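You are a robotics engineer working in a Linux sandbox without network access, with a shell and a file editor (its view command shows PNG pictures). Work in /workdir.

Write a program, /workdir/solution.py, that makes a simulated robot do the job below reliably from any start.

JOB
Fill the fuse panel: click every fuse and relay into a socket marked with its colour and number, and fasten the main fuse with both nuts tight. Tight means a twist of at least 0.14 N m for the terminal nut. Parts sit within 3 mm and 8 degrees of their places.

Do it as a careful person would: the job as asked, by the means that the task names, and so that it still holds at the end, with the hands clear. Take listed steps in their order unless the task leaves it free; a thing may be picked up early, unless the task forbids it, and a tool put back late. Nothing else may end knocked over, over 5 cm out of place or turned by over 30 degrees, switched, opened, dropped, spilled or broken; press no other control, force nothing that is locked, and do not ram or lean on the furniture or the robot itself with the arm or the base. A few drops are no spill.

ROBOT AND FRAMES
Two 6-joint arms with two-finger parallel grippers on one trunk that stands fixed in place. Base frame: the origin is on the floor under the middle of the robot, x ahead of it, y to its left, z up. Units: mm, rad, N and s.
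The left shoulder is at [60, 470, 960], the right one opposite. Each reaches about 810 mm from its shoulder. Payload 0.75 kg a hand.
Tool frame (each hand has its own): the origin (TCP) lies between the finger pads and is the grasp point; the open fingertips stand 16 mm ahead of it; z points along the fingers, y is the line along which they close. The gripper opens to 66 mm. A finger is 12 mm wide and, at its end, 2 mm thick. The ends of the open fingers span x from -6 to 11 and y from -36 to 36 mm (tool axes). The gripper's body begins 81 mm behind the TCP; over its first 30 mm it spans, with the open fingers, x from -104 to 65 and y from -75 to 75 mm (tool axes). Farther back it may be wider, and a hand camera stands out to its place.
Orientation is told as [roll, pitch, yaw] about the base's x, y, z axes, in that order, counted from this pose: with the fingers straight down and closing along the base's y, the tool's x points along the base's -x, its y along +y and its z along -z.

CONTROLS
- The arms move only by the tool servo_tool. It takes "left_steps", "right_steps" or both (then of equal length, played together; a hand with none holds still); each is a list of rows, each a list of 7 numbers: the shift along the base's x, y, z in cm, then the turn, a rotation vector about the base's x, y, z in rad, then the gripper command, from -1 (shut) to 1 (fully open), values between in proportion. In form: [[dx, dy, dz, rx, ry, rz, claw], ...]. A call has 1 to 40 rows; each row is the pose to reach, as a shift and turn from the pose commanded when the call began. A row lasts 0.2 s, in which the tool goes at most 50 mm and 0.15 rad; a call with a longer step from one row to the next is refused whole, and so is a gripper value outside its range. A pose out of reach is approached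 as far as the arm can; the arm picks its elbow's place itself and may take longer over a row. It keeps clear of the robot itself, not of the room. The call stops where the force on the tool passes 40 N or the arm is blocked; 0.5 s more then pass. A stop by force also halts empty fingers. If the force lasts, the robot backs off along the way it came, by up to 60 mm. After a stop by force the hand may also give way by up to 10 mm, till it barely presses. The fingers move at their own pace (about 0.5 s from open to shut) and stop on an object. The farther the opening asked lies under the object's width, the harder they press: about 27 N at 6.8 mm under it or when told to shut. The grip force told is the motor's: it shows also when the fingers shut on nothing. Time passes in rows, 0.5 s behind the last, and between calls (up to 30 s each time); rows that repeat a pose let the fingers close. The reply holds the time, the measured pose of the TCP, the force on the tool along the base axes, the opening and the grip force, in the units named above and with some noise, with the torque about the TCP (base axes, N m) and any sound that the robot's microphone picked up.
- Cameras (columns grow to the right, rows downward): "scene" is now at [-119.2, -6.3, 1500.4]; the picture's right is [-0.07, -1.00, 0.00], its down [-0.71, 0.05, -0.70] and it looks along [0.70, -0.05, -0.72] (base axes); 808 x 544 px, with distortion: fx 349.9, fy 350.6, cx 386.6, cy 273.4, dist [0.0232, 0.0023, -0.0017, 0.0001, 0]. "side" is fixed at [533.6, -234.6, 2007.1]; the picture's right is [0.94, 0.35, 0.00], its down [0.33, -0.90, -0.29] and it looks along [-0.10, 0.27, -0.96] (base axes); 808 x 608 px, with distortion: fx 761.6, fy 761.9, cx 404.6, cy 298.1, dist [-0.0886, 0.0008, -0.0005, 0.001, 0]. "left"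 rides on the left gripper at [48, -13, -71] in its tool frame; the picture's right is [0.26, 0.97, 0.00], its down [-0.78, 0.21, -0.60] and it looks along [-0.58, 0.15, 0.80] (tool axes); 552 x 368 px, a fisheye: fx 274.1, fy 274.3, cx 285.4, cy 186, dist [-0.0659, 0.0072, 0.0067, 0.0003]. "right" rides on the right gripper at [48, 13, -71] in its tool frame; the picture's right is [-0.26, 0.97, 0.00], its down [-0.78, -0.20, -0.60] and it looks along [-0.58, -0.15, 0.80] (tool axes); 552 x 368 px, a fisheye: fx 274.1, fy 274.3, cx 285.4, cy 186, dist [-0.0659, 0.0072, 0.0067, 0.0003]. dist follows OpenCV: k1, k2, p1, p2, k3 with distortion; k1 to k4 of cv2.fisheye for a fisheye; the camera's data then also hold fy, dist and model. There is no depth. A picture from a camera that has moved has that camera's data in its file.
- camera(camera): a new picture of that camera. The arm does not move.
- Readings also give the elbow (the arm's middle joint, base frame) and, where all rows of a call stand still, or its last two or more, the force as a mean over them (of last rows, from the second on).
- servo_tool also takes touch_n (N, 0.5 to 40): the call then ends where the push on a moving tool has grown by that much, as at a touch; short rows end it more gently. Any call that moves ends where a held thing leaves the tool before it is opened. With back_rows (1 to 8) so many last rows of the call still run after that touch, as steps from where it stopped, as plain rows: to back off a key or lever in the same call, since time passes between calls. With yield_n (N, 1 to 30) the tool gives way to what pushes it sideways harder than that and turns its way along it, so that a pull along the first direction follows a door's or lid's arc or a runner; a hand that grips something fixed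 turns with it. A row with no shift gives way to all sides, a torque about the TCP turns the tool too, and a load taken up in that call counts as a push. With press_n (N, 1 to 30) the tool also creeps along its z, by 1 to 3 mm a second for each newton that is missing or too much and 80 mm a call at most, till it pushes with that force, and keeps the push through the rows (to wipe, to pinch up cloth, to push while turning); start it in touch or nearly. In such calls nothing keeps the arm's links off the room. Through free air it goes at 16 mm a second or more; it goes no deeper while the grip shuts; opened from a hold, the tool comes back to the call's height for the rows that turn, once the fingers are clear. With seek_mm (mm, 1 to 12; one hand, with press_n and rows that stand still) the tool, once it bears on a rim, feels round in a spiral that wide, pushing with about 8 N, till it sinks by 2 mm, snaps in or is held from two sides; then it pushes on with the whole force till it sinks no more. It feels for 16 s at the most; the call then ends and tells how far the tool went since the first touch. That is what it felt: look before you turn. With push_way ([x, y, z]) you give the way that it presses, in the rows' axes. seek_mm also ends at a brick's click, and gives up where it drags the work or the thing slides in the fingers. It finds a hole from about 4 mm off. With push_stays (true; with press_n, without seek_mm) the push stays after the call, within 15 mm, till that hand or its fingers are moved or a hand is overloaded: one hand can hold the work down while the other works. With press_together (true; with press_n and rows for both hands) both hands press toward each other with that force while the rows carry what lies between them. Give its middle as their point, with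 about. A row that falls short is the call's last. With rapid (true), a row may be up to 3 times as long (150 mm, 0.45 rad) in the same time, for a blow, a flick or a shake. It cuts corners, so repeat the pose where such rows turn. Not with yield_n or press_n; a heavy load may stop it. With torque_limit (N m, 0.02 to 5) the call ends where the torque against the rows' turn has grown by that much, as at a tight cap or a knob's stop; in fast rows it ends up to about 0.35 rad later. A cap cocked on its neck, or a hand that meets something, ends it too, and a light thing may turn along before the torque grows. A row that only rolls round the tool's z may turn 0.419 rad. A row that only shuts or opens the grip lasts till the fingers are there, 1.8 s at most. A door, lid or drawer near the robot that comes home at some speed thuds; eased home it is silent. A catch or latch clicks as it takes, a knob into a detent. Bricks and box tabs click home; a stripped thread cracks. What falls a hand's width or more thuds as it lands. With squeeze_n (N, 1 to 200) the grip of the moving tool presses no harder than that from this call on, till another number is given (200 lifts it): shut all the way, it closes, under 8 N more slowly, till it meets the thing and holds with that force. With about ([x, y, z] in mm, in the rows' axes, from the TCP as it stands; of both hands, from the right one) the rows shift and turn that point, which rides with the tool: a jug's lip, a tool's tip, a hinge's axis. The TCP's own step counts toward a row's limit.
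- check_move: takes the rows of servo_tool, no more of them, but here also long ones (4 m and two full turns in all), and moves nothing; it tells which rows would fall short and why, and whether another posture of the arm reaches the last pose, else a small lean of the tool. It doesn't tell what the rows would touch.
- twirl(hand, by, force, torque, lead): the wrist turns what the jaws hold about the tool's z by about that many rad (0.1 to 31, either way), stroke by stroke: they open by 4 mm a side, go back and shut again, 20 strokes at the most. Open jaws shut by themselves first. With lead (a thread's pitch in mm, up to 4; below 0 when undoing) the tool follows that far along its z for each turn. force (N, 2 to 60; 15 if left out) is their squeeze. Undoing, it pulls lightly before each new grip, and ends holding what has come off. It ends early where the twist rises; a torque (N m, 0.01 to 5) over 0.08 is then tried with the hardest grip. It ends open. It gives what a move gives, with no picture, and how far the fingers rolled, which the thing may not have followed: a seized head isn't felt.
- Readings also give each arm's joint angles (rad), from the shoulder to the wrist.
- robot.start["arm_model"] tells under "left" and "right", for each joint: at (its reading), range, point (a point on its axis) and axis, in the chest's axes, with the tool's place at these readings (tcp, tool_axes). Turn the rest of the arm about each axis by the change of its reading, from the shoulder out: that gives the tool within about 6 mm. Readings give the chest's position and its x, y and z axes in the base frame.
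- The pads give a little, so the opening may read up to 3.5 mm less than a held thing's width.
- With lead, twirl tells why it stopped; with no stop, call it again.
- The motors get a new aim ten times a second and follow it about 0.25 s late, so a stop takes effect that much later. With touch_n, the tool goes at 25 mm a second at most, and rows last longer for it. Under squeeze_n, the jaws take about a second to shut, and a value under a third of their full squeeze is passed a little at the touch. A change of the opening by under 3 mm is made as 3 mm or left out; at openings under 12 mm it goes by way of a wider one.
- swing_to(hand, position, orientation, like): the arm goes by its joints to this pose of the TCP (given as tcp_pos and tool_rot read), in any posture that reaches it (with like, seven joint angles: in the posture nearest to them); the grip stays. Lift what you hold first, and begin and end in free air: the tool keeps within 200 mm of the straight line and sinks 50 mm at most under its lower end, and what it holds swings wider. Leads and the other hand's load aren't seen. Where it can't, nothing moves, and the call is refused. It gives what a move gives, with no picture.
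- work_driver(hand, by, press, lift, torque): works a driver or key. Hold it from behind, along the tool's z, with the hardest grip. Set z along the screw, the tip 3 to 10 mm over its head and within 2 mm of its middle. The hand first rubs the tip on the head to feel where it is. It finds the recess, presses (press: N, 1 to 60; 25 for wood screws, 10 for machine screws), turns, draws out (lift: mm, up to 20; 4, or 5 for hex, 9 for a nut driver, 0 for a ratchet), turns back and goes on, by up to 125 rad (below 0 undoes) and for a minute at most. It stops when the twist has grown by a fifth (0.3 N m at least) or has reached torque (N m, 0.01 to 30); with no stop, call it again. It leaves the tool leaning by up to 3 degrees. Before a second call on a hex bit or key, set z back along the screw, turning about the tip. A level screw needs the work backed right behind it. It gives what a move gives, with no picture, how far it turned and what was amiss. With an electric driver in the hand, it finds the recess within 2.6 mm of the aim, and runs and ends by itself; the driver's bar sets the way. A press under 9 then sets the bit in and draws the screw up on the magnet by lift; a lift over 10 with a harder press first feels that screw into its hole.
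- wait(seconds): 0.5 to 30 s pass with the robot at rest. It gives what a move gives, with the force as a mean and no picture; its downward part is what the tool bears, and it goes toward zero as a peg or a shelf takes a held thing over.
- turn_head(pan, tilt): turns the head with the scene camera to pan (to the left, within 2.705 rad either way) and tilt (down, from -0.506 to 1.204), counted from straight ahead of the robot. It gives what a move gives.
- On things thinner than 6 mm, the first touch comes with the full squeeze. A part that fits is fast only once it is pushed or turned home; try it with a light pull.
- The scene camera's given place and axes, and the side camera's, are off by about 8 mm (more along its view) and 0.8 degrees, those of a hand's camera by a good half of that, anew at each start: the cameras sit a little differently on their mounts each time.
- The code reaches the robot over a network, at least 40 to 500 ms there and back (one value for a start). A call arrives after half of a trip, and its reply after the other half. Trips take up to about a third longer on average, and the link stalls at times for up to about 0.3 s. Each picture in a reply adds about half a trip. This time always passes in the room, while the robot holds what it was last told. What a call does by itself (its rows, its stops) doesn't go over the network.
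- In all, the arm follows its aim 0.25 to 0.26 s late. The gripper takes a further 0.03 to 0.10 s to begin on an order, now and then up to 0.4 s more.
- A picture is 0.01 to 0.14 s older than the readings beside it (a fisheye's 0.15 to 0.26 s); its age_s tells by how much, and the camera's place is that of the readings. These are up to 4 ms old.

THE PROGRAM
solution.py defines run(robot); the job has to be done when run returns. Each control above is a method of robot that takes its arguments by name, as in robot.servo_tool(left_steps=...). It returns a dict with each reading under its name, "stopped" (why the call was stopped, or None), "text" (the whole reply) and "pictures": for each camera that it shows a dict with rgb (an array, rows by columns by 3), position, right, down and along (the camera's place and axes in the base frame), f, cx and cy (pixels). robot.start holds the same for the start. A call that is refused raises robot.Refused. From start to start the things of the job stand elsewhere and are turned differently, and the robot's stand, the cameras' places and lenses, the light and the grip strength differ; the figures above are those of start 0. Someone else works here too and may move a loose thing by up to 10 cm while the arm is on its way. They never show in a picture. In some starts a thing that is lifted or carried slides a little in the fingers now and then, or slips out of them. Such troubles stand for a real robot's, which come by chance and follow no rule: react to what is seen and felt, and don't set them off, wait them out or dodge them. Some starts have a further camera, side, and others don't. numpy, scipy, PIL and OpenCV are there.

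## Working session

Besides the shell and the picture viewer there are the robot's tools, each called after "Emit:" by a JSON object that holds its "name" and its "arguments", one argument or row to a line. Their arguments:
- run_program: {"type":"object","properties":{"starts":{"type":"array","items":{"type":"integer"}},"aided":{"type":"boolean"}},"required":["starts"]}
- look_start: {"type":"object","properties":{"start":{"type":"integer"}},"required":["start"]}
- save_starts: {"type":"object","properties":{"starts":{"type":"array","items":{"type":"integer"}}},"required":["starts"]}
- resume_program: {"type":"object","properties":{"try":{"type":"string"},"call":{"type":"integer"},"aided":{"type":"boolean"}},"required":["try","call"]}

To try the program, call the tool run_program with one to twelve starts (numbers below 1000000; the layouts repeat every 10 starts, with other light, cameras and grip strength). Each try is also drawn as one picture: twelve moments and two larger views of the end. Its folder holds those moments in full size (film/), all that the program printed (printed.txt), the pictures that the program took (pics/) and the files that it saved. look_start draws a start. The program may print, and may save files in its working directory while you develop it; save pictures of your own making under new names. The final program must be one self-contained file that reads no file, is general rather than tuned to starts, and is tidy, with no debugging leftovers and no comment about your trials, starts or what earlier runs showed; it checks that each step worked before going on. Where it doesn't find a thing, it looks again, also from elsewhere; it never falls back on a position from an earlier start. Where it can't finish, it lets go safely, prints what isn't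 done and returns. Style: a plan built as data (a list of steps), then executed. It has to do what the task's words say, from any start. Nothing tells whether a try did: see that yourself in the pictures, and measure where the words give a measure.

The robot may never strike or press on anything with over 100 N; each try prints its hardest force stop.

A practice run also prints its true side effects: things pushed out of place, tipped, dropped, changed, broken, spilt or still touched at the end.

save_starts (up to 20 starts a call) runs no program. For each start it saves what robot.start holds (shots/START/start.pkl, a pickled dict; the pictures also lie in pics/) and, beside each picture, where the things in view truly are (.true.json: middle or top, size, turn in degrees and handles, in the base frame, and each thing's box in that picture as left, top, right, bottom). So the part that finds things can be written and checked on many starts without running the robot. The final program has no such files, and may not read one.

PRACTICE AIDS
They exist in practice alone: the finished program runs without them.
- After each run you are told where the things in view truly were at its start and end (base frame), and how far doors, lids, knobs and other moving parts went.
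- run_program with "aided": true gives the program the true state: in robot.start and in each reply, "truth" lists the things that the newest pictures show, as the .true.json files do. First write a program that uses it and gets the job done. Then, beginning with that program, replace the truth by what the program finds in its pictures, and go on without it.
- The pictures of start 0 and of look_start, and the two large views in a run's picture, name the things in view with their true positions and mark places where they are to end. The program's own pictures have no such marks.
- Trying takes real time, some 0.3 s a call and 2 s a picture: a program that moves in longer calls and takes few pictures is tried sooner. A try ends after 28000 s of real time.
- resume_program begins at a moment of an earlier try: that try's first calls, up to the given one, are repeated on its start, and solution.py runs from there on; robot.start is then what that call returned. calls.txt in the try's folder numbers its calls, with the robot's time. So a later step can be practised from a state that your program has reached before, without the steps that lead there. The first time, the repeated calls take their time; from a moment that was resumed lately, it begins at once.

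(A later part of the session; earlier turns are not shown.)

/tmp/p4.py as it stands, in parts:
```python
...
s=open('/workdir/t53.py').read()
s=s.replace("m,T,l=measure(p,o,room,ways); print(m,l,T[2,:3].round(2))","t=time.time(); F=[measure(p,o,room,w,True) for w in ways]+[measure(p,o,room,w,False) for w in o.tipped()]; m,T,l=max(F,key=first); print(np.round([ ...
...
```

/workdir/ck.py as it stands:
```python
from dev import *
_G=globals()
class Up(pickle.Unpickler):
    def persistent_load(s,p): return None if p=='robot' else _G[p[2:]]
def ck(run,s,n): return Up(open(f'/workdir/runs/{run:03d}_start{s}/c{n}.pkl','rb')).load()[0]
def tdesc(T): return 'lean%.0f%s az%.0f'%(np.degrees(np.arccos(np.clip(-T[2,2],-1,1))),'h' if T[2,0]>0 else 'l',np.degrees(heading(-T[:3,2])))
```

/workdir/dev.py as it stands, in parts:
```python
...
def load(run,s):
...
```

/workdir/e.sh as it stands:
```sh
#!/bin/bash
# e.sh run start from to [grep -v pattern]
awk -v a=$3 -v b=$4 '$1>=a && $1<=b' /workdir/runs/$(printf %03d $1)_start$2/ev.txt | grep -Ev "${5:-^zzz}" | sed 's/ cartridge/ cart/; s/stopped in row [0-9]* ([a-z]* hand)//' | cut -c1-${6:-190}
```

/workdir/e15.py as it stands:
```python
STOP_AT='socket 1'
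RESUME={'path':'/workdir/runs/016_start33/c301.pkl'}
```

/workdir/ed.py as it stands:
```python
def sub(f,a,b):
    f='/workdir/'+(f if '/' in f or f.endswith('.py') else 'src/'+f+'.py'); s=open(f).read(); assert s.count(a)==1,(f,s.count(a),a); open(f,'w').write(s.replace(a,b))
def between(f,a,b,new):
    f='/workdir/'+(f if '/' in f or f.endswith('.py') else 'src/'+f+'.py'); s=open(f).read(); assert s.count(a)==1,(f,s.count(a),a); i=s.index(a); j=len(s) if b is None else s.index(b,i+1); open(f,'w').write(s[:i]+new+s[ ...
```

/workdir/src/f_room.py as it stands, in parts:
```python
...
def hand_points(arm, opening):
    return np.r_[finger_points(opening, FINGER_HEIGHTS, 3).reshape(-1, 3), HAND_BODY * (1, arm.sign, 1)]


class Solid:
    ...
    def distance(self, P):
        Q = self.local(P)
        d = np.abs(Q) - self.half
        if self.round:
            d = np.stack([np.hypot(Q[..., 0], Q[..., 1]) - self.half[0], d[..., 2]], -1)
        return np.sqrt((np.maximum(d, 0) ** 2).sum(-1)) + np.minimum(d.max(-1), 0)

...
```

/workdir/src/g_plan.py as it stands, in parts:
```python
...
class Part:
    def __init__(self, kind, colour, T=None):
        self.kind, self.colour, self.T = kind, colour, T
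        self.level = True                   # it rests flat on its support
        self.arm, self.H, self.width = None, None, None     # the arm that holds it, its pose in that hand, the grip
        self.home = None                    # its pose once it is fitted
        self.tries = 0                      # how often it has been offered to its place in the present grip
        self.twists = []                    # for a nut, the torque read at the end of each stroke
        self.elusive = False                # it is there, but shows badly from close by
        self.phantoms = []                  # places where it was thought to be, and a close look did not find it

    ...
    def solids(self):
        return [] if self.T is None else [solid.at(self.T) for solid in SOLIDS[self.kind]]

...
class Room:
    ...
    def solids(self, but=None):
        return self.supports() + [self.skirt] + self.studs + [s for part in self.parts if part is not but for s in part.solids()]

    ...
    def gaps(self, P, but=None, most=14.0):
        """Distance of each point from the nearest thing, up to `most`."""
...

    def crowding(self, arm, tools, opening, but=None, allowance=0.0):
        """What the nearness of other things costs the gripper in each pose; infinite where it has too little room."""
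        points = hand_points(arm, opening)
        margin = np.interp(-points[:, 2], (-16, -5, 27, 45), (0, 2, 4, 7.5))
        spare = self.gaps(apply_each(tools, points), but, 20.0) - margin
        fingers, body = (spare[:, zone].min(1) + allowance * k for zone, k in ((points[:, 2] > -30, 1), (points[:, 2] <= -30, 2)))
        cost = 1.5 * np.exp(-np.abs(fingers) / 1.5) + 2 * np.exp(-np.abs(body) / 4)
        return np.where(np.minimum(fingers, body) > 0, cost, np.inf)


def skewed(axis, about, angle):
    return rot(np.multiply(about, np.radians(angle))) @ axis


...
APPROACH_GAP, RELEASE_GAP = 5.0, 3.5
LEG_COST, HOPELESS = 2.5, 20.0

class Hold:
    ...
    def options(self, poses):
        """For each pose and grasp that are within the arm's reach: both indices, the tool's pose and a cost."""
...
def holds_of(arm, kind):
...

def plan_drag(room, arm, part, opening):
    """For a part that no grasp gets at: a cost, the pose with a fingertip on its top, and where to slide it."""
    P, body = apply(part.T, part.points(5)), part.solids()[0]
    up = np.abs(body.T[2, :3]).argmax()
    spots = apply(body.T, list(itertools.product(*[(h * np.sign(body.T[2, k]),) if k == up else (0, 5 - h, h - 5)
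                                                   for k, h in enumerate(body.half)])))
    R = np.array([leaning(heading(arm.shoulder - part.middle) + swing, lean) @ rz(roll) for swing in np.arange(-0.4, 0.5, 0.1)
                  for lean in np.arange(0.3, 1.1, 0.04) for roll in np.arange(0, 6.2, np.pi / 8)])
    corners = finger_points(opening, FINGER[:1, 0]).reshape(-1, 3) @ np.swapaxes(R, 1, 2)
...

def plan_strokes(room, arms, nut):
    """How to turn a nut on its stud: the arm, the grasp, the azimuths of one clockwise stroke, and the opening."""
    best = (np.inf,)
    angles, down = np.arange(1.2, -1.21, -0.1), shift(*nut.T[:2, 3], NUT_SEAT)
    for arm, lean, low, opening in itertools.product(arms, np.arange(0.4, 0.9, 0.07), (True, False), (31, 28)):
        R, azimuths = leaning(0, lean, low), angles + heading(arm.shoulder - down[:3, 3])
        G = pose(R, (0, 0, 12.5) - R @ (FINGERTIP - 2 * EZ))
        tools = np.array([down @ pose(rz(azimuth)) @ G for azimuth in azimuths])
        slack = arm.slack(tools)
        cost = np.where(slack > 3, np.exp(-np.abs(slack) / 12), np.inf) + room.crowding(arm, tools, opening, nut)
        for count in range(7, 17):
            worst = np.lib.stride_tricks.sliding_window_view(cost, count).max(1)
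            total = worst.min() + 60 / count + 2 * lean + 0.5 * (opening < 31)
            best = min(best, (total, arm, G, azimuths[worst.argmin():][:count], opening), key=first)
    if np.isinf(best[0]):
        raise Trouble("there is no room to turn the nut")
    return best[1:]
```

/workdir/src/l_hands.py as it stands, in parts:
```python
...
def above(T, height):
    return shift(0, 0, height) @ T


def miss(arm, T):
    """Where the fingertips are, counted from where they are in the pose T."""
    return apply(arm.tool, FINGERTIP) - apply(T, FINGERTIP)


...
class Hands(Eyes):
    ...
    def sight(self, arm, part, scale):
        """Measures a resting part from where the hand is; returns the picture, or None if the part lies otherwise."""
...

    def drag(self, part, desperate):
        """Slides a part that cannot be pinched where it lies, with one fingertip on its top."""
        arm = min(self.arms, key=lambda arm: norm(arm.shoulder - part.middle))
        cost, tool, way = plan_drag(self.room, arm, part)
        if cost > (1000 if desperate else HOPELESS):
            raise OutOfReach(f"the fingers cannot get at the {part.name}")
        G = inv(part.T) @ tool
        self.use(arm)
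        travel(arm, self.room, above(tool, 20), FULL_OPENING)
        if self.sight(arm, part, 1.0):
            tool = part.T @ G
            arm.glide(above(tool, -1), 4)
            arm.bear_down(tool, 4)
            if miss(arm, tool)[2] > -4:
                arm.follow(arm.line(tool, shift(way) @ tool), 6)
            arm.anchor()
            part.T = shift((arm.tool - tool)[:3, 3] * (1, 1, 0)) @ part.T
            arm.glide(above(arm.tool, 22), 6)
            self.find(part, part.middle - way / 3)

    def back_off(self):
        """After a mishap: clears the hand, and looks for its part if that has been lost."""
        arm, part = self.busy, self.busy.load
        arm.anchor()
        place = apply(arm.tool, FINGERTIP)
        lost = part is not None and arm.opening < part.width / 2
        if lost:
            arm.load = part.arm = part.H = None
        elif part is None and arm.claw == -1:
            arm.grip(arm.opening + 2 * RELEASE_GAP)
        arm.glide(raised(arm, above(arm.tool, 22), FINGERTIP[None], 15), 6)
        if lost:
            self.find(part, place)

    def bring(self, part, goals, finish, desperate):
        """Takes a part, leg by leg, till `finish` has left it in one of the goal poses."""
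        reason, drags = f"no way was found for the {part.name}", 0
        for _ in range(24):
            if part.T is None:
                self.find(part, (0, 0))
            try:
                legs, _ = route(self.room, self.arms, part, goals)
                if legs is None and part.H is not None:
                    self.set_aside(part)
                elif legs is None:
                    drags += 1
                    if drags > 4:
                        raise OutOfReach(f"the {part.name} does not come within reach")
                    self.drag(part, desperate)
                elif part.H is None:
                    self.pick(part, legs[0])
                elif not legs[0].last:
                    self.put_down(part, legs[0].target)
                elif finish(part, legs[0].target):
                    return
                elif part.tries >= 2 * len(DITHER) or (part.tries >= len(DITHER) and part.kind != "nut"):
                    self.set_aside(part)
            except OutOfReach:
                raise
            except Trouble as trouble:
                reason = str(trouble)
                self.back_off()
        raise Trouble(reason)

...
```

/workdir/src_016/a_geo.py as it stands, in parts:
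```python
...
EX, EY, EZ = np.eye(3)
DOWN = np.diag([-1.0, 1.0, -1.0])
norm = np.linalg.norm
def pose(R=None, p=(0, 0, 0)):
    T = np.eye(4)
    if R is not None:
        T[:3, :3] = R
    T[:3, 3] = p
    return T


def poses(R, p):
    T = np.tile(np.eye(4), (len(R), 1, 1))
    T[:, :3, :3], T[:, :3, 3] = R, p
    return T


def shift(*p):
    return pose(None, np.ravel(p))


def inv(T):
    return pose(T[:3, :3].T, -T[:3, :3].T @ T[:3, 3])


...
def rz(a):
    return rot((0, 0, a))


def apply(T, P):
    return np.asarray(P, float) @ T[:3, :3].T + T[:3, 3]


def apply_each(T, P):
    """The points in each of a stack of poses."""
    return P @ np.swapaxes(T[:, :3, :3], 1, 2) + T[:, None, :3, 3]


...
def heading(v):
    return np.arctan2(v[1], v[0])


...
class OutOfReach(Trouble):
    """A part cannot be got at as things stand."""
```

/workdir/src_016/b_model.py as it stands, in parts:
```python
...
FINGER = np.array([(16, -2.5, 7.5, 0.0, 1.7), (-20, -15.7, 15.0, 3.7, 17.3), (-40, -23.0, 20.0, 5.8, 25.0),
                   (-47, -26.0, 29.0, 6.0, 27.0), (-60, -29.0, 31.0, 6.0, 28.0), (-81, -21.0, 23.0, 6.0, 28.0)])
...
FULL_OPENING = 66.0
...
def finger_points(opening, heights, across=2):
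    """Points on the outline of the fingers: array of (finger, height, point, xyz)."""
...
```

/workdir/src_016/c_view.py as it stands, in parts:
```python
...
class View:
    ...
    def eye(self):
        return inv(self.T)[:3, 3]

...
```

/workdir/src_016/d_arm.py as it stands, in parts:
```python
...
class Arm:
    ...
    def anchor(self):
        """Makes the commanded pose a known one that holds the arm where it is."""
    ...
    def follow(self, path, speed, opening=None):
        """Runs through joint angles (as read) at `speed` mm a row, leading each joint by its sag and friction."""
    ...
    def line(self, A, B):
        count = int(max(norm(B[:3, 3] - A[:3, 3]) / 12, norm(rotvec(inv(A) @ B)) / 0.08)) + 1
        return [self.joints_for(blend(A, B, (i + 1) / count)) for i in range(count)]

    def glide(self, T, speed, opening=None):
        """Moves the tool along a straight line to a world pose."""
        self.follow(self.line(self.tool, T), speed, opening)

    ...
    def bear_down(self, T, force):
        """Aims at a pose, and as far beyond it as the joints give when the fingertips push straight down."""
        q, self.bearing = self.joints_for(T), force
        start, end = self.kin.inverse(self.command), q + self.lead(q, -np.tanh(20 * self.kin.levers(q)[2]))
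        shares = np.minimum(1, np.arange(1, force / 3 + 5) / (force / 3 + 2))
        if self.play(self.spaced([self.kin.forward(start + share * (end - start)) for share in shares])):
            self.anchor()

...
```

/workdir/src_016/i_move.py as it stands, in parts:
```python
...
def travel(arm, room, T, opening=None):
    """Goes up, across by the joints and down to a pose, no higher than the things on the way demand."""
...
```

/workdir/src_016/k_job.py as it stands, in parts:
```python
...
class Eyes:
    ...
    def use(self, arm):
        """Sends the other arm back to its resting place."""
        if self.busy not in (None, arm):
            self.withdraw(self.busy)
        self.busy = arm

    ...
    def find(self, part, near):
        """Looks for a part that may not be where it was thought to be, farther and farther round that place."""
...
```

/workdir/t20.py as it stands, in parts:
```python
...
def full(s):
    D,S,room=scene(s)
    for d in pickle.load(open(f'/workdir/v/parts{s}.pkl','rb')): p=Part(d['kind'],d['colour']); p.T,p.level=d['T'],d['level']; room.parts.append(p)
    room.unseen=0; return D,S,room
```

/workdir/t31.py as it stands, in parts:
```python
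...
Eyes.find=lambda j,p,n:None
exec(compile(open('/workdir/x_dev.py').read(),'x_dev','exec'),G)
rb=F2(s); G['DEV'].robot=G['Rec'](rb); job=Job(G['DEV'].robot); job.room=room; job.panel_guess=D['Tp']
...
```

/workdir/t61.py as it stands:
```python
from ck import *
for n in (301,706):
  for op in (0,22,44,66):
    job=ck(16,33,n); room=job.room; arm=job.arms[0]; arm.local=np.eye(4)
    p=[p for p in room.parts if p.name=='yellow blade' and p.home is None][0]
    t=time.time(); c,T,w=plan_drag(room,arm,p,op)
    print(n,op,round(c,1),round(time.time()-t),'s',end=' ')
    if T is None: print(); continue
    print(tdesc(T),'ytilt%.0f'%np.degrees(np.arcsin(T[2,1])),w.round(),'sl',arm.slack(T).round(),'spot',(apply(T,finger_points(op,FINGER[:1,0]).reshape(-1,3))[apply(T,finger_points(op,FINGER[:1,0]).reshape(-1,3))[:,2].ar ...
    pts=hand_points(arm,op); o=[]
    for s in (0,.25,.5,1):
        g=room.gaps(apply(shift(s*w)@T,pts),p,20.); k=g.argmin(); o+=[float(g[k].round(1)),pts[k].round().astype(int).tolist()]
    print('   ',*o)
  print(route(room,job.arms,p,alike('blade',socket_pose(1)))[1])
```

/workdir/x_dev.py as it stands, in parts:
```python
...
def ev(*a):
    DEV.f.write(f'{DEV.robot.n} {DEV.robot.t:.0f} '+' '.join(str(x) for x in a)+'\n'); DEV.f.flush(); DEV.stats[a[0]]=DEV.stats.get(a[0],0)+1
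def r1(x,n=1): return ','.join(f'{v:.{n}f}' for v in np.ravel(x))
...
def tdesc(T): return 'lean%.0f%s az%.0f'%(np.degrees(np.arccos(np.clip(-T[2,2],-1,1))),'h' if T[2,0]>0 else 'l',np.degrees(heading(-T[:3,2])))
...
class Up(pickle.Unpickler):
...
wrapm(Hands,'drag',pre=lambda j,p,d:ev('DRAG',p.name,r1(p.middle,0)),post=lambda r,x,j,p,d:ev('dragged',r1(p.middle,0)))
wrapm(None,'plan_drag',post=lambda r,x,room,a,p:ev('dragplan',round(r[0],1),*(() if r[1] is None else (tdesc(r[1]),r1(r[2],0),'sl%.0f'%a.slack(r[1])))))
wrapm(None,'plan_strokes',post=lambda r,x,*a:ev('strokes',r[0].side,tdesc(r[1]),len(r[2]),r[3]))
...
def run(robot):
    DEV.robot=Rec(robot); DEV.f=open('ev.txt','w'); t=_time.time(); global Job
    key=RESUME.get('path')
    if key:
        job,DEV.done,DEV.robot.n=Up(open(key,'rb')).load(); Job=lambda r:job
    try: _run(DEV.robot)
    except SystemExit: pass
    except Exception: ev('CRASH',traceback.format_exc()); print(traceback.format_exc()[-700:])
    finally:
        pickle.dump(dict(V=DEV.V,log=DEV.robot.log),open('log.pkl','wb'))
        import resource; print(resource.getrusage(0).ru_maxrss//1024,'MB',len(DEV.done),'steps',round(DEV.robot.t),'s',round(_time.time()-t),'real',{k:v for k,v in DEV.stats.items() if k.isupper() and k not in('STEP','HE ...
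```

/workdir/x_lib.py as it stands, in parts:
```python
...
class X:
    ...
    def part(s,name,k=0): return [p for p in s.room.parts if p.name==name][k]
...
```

```bash
cd /workdir && python - <<'EOF'
from ed import *
between('src/g_plan.py','    def crowding(self, arm, tools, opening, but=None, allowance=0.0):','def skewed(','''    def spare(self, arm, tools, opening, but=None):
        """For each pose, the room that the fingers and the gripper's body have beyond a safe margin."""
        points = hand_points(arm, opening)
        margin = np.interp(-points[:, 2], (-16, -5, 27, 45), (0, 2, 4, 7.5))
        spare = self.gaps(apply_each(tools, points), but, 20.0) - margin
        return spare[:, points[:, 2] > -30].min(1), spare[:, points[:, 2] <= -30].min(1)

    def crowding(self, arm, tools, opening, but=None, allowance=0.0):
        """What the nearness of other things costs the gripper in each pose; infinite where it has too little room."""
        fingers, body = self.spare(arm, tools, opening, but)
        fingers, body = fingers + allowance, body + 2 * allowance
        cost = 1.5 * np.exp(-np.abs(fingers) / 1.5) + 2 * np.exp(-np.abs(body) / 4)
        return np.where(np.minimum(fingers, body) > 0, cost, np.inf)


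''')
between('src/g_plan.py','def plan_drag(','def plan_strokes(','''def drag_effort(room, arm, part, tools, opening):
    """What it costs in reach and room to bear on a part's top in these poses."""
    slack, spare = arm.slack(tools), np.full(len(tools), -np.inf)
    near = slack > -1.5
    if near.any():
        spare[near] = np.minimum(*room.spare(arm, shift(0, 0, -1.5) @ tools[near], opening, part))
    return np.where(spare > -3, 2 * np.exp(-np.abs(slack + 1.5) / 5) + 9 * np.exp(-np.abs(spare + 3) / 2.5), np.inf)


def fingertip_poses(room, arm, part, opening):
    """The handiest poses with a fingertip on the part's top, unlike those that have failed; and their own costs."""
    body, random = part.solids()[0], np.random.default_rng(len(part.slips))
    up = np.abs(body.T[2, :3]).argmax()
    top = body.half * np.eye(3)[up] * np.sign(body.T[2, up])
    spans = np.r_[(body.half - 4) * (top == 0), 0.6, 0.4, np.pi]
    toward, corners = heading(arm.shoulder - part.middle), finger_points(opening, FINGER[:1, 0]).reshape(-1, 3)
    X = random.uniform(-1, 1, (3000, 6))
    for spread in (0.15, 0.1, 0.05, None):
        *spots, swing, lean, roll = (X * spans).T
        spots = np.transpose(spots)
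        R = Rotation.from_euler("ZYZ", np.c_[toward + swing + np.pi, -0.7 - lean, roll]).as_matrix() @ DOWN
        tips = corners @ np.swapaxes(R, 1, 2)
        tools = poses(R, apply(body.T, top + spots) - tips[np.arange(len(R)), tips[..., 2].argmin(1)])
        costs = norm(spots, axis=1) / 5 + R[:, 2, 2] + sum(4 * np.exp(-3 * norm(R - slip, axis=(1, 2))) for slip in part.slips)
        best = np.argsort(costs + drag_effort(room, arm, part, tools, opening))[:15]
        if spread:
            X = np.clip(np.r_[X[best], np.repeat(X[best], 30, 0) + spread * random.normal(size=(450, 6))], -1, 1)
    return tools[best], costs[best]


def plan_drag(room, arm, part, opening):
    """For a part that no grasp gets at: a cost, the pose with a fingertip on its top, and where to slide it."""
    P, obstacles, best = apply(part.T, part.points(5)), room.solids(part)[1:], (np.inf, None, None, opening)
    tools, costs = fingertip_poses(room, arm, part, opening)
    gap = min(2.0, min(solid.distance(P).min() for solid in obstacles) - 0.5)
    for angle in np.radians(range(0, 360, 12)):
        way, worst = rz(angle) @ EX, np.zeros(len(tools))
        for length in range(0, 131, 10):
            move, end = shift(length * way), part.middle + length * way
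            worst = np.maximum(worst, drag_effort(room, arm, part, move @ tools, opening))
            if (np.isinf(worst.min()) or room.area.distance(end) > max(-30, room.area.distance(part.middle))
                    or min(solid.distance(P + length * way).min() for solid in obstacles) < gap):
                break
            grasping = [HOPELESS + norm(arm.shoulder - end) / 20]
            for hold in holds_of(arm, part.kind):
                _, _, reached, cost = hold.options((move @ part.T)[None])
                grasping += list(cost + hold.crowding(room, part, reached))
            k = (worst + costs).argmin()
            total = min(grasping) + (worst + costs)[k] / 3 + length / 60
            if length and total < best[0]:
                best = total, tools[k], length * way, opening
    return best


''')
sub('src/g_plan.py',"""        self.elusive = False ""","""        self.slips = []                     # the hand's axes in tries to slide it that left it where it was
        self.elusive = False """)
between('src/l_hands.py','    def drag(self, part, desperate):','    def back_off(self):','''    def drag(self, part, desperate):
        """Slides a part that cannot be pinched where it lies, with a fingertip on its top."""
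        arm = min(self.arms, key=lambda arm: norm(arm.shoulder - part.middle))
        cost, tool, way, opening = min((plan_drag(self.room, arm, part, width) for width in (8, FULL_OPENING)), key=first)
        if cost > (1000 if desperate else HOPELESS):
            raise OutOfReach(f"the fingers cannot get at the {part.name}")
        G = inv(part.T) @ tool
        self.use(arm)
        travel(arm, self.room, above(tool, 20), opening)
        if self.sight(arm, part, 1.0):
            tool, place = part.T @ G, part.middle
            arm.glide(above(tool, -1), 4)
            arm.bear_down(tool, 4)
            if miss(arm, tool)[2] > -4:
                arm.follow(arm.line(tool, shift(way) @ tool), 6)
            arm.anchor()
            part.T = shift((arm.tool - tool)[:3, 3] * (1, 1, 0)) @ part.T
            arm.glide(above(arm.tool, 22), 6)
            self.find(part, part.middle - way / 3)
            part.slips = part.slips + [tool[:3, :3]] if norm(part.middle - place) < 0.4 * norm(way) else []

''')
sub('src/l_hands.py','if drags > 4:','if drags > 6:')
sub('x_dev.py',"post=lambda r,x,room,a,p:ev('dragplan',round(r[0],1),*(() if r[1] is None else (tdesc(r[1]),r1(r[2],0),","post=lambda r,x,room,a,p,o:ev('dragplan',round(r[0],1),*(() if r[1] is None else (tdesc(r[1]),r1(r[2],0),o,")
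sub('x_dev.py',"Job=lambda r:job","Job=lambda r:job\n        for p in job.room.parts: p.__dict__={**Part(0,0).__dict__,**p.__dict__}")
sub('ck.py',"def ck(run,s,n): return Up(open(f'/workdir/runs/{run:03d}_start{s}/c{n}.pkl','rb')).load()[0]","""def ck(run,s,n):
    job=Up(open(f'/workdir/runs/{run:03d}_start{s}/c{n}.pkl','rb')).load()[0]
    for p in job.room.parts: p.__dict__={**Part(0,0).__dict__,**p.__dict__}
    return job""")
sub('t61.py',"c,T,w=plan_drag","c,T,w,_=plan_drag"); sub('t61.py','(0,22,44,66)','(0,8,33,66)')
EOF
python t61.py
```

```text
301 0 6.3 3 s lean43l az140 ytilt-8 [-6. 60.  0.] sl -1.0 spot [-4.  4.  4.]
    7.4 [15, -16, -18] 6.0 [15, -16, -18] 4.6 [15, -16, -18] 5.1 [13, 13, -10]
301 8 6.7 3 s lean42l az146 ytilt-9 [-6. 60.  0.] sl -0.0 spot [-7.  2.  4.]
    5.4 [15, -20, -18] 4.9 [15, -20, -18] 4.1 [15, -14, -18] 3.1 [13, -17, -10]
301 33 7.4 3 s lean45l az132 ytilt-16 [-6. 60.  0.] sl 2.0 spot [-4.  6.  5.]
    5.3 [11, -26, -3] 4.2 [11, -26, -3] 3.3 [11, -26, -3] 1.9 [11, -22, -3]
301 66 6.6 3 s lean42l az169 ytilt1 [-6. 60.  0.] sl -0.0 spot [1. 4. 5.]
    7.0 [17, -53, -27] 6.0 [17, -53, -27] 5.3 [17, -53, -27] 5.0 [17, -53, -27]
inf
706 0 inf 0 s 
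706 8 inf 0 s 
706 33 inf 0 s 
706 66 inf 0 s 
inf
```

```bash
cd /workdir && python - <<'EOF'
from ed import *
between('src/g_plan.py','def drag_effort(','def fingertip_poses(','''def drag_effort(room, arm, part, tools, opening):
    """What it costs in reach and room to bear on a part's top in these poses; over TOO_TIGHT it cannot be done."""
    slack, spare = arm.slack(tools), np.full(len(tools), -20.0)
    near = slack > -8
    if near.any():
        spare[near] = np.minimum(*room.spare(arm, shift(0, 0, -1.5) @ tools[near], opening, part))
    return 1.5 * np.exp(-np.abs(slack) / 5) + 6 * np.maximum(0, -slack) + 3 * np.exp(-spare / 2.5)


''')
sub('src/g_plan.py',"if (np.isinf(worst.min()) or room.area","if (worst.min() > TOO_TIGHT or room.area")
sub('src/g_plan.py',"LEG_COST, HOPELESS = 2.5, 20.0","LEG_COST, TOO_TIGHT, HOPELESS = 2.5, 12.0, 20.0")
sub('src/l_hands.py',"for width in (8, FULL_OPENING)","for width in (12, FULL_OPENING)")
sub('t61.py','(0,8,33,66)','(12,66)')
EOF
python t61.py; ./mk.sh src/*.py x_dev.py k.py e15.py
```

```text
301 12 6.6 2 s lean43l az147 ytilt-9 [-6. 60.  0.] sl 2.0 spot [-1.  7.  5.]
    6.9 [15, -22, -18] 5.7 [15, -22, -18] 4.9 [15, -22, -18] 4.5 [13, 19, -10]
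301 66 6.3 2 s lean42l az164 ytilt0 [-6. 60.  0.] sl 3.0 spot [-3.  4.  5.]
    5.6 [17, -53, -27] 5.6 [17, -53, -27] 5.6 [17, -53, -27] 5.3 [15, -49, -18]
inf
706 12 inf 0 s 
706 66 60.4 1 s lean55l az122 ytilt-29 [-13.  15.   0.] sl 0.0 spot [-2.  7.  4.]
    5.4 [29, 39, -47] 2.8 [29, 39, -47] 4.0 [11, -39, -3] 2.6 [9, -38, 8]
inf
```

Emit:
{"name": "resume_program", "arguments": {
  "try": "016_start33",
  "call": 301
}}

```text
start 33: the program ran to its end; ended at 881 s after 51 calls; force stops 0; side effects: none; picture: runs/025_start33/film.png
truly, at the start (base frame, mm): main fuse middle [545.0, 200.0, 826.0], turned -15.0 degrees; green blade fuse middle [544.0, 320.0, 804.0], turned 163.0 degrees; yellow blade fuse middle [456.0, 181.0, 804.0], turned -27.0 degrees; blue blade fuse middle [500.0, 318.0, 804.0], turned -25.0 degrees; orange blade fuse middle [458.0, 110.0, 804.0], turned 118.0 degrees; yellow blade fuse middle [702.0, 108.0, 804.0], turned -55.0 degrees; red blade fuse middle [553.0, 411.0, 804.0], turned -49.0 degrees; green blade fuse middle [646.0, 382.0, 804.0], turned -88.0 degrees; orange blade fuse middle [589.0, 331.0, 804.0], turned -46.0 degrees; pink cartridge fuse middle [553.0, -159.0, 819.0], turned -93.0 degrees; yellow cartridge fuse middle [602.0, -257.0, 819.0], turned -93.0 degrees; green cartridge fuse middle [497.0, -204.0, 819.0], turned -93.0 degrees; pink cartridge fuse middle [548.0, -255.0, 819.0], turned -93.0 degrees; red cartridge fuse middle [607.0, -161.0, 819.0], turned -93.0 degrees; black relay middle [494.0, -252.0, 825.0], turned -93.0 degrees; white relay middle [604.0, -209.0, 825.0], turned -93.0 degrees
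truly, at the end (base frame, mm): main fuse middle [554.0, 194.0, 826.0], turned -21.0 degrees; green blade fuse middle [544.0, 320.0, 804.0], turned 163.0 degrees; yellow blade fuse middle [531.0, 21.0, 828.0], turned -90.0 degrees; blue blade fuse middle [531.0, 79.0, 828.0], turned -90.0 degrees; orange blade fuse middle [531.0, -66.0, 828.0], turned 90.0 degrees; yellow blade fuse middle [689.0, 165.0, 804.0], turned -63.0 degrees; red blade fuse middle [530.0, -8.0, 828.0], turned -90.0 degrees; green blade fuse middle [531.0, -37.0, 829.0], turned -90.0 degrees; orange blade fuse middle [531.0, 50.0, 828.0], turned -90.0 degrees; pink cartridge fuse middle [553.0, -159.0, 819.0], turned -93.0 degrees; yellow cartridge fuse middle [602.0, -257.0, 819.0], turned -93.0 degrees; green cartridge fuse middle [497.0, -204.0, 819.0], turned -93.0 degrees; pink cartridge fuse middle [548.0, -255.0, 819.0], turned -93.0 degrees; red cartridge fuse middle [607.0, -161.0, 819.0], turned -93.0 degrees; black relay middle [494.0, -252.0, 825.0], turned -93.0 degrees; white relay middle [604.0, -209.0, 825.0], turned -93.0 degrees
193 MB 11 steps 880 s 167 real {'DRAG': 5, 'FIND': 4, 'TRACKFAIL': 1, 'TROUBLE': 1, 'BACKOFF': 1, 'FAILED': 1}
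```

```bash
cd /workdir && ./e.sh 25 33 300 999 'stock|undetected' 170
```

```text
301 0 STEP click a blade into socket 2
301 0 DRAG yellow blade 126,71,-25
301 0 dragplan 6.9 lean43l az145 -6,60,0 12 sl2
301 0 dragplan 8.0 lean42l az153 -6,60,0 66.0 sl0
303 749 track yellow blade 36/50 0.6,0.6,-2.0 -0.0,-0.0,-3.0 panel 29/58 0.3,0.5,1.9
308 762 FIND yellow blade 119,108,-27
313 779 TRACKFAIL yellow blade 13/138 0.6,-0.4,-0.1 -0.0,0.0,-1.4 panel 242/249 -0.1,0.7,0.3
313 779 detect yellow blade 1.26 126,78,-25 -0.00,1.00,0.00
313 779 found 126,78,-25 -0.00,1.00,0.00 True
313 779 dragged 126,78,-25
313 779 DRAG yellow blade 126,78,-25
313 779 dragplan 9.4 lean42l az156 -5,50,0 12 sl0
313 779 dragplan 9.6 lean51l az124 -5,50,0 66.0 sl6
315 791 track yellow blade 46/65 1.1,0.5,1.0 0.1,-0.1,-1.9 panel 46/61 -1.8,0.7,0.7
320 802 FIND yellow blade 119,103,-24
324 809 track green blade 57/62 0.1,-0.5,-0.7 -0.0,-0.1,-0.1 panel 168/189 0.5,-0.5,-0.1
324 809 found 119,120,-26 0.00,1.00,0.00 True
324 809 dragged 119,120,-26
324 809 DRAG yellow blade 119,120,-26
324 809 dragplan 6.4 lean39l az147 -3,10,0 12 sl11
324 809 dragplan 6.4 lean42l az155 -3,10,0 66.0 sl12
326 821 track yellow blade 60/63 0.7,1.1,-1.3 0.1,-0.1,-1.4 
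331 830 FIND yellow blade 115,122,-27
337 838 track green blade 66/68 -0.3,0.1,-0.6 0.0,-0.1,-0.6 panel 161/190 0.4,-0.2,0.3
337 838 track black main 89/124 4.6,-0.5,-1.1 0.1,-0.1,0.2 panel 161/190 0.4,-0.2,0.3
337 838 found 116,124,-25 0.00,1.00,0.00 True
337 838 dragged 116,124,-25
337 838 DRAG yellow blade 116,124,-25
337 838 dragplan 5.9 lean39l az156 -1,10,0 12 sl15
337 838 dragplan 5.9 lean41l az158 -1,10,0 66.0 sl12
339 849 track yellow blade 61/73 1.2,0.9,0.3 0.1,-0.0,-2.0 
344 858 FIND yellow blade 113,125,-25
350 871 track black main 79/115 -0.1,1.0,0.5 -0.0,-0.0,-0.6 panel 188/194 0.3,-0.1,0.9
350 871 found 113,128,-26 0.00,1.00,0.00 True
350 871 dragged 113,128,-26
350 871 DRAG yellow blade 113,128,-26
350 871 dragplan 55.9 lean40l az133 -7,-7,0 12 sl10
350 871 dragplan 56.0 lean44l az145 8,6,0 66.0 sl21
350 871 TROUBLE the fingers cannot get at the yellow blade
350 871 BACKOFF op 65.9
352 880 FAILED click a blade into socket 2 the fingers cannot get at the yellow blade
```

```bash
cd /workdir && cat > t64.py <<'EOF'
from ck import *
job=ck(16,33,301); room=job.room; arm=job.arms[0]; arm.local=np.eye(4)
p=[p for p in room.parts if p.name=='yellow blade' and p.home is None][0]
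for dyaw in (0,-10,15):
  t=time.time(); print('dyaw',dyaw,'x=',list(range(100,181,10)))
  for y in range(100,301,20):
    row=[]
    for x in range(100,181,10):
        T=shift(x,y,0)@pose(rz(np.radians(dyaw)))@shift(-p.middle*(1,1,0))@p.T; P=apply(T,p.points(5))
        if min(s.distance(P).min() for s in room.solids(p)[1:])<1: row.append('  # '); continue
        g=[99]
        for hold in holds_of(arm,p.kind):
            _,_,reached,cost=hold.options(T[None]); g+=list(cost+hold.crowding(room,p,reached))
        row.append('  . ' if min(g)>50 else '%4.1f'%min(g))
    print(y,' '.join(row))
  print(time.time()-t)
EOF
python t64.py
```

```text
dyaw 0 x= [100, 110, 120, 130, 140, 150, 160, 170, 180]
100   #    #    .    .    .    .    .    .    . 
120   #    .    .    .    .    .    .    .    . 
140   #    #   3.5  5.1   .    .    .    .    . 
160   #    #    #    #    .    .    .    .    . 
180   #    #    #    #    .    .    .    .    . 
200   #    #    #    #    .    .    .    .    . 
220   #    #    #    #    .    .    .    .    . 
240   #    #    #    #    .    .   6.9   .    . 
260   #    #    #    #    .    .   5.9  6.7   . 
280   #    #    #   4.6  2.4  2.5  4.3  6.5   . 
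300  0.8  0.9  1.1  1.4  1.7  2.4  4.3  6.5   . 
1.3224127292633057
dyaw -10 x= [100, 110, 120, 130, 140, 150, 160, 170, 180]
100   #    .    .    .    .    .    .    .    . 
120   #    .    .    .    .    .    .    .    . 
140   #    #    #    .    .    .    .    .    . 
160   #    #    #    #    .    .    .    .    . 
180   #    #    #    #    .    .    .    .    . 
200   #    #    #    #    .    .    .    .    . 
220   #    #    #    #    .    .    .    .    . 
240   #    #    #    #    .    .    .    .    . 
260   #    #    #   4.3  4.8  5.3  6.2   .    . 
280   #    #    #   3.3  3.9  4.4  5.1  6.3   . 
300  1.0  1.3  1.7  2.5  3.7  4.0  4.5  5.4  6.7
1.2516305446624756
dyaw 15 x= [100, 110, 120, 130, 140, 150, 160, 170, 180]
100   #    #    .    .    .    .    .    .    . 
120   #    #    .    .    .    .    .    .    . 
140   #    #    #   2.9  3.8  4.8   .    .    . 
160   #    #    #    #   4.8  4.2  5.5   .    . 
180   #    #    #    #    .   3.9  4.8   .    . 
200   #    #    #    #    .   3.1  3.8  4.6  6.1
220   #    #    #    #    .   2.7  3.3  3.9  5.1
240   #    #    #    #    .   2.5  2.7  3.4  4.5
260   #    #    #    #   5.2  2.3  2.4  3.0  4.2
280   #    #    #    .   4.6  2.1  2.0  2.4  3.3
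300  0.6  0.7  0.8  0.9  1.1  1.3  1.6  2.0  3.1
1.3440711498260498
```

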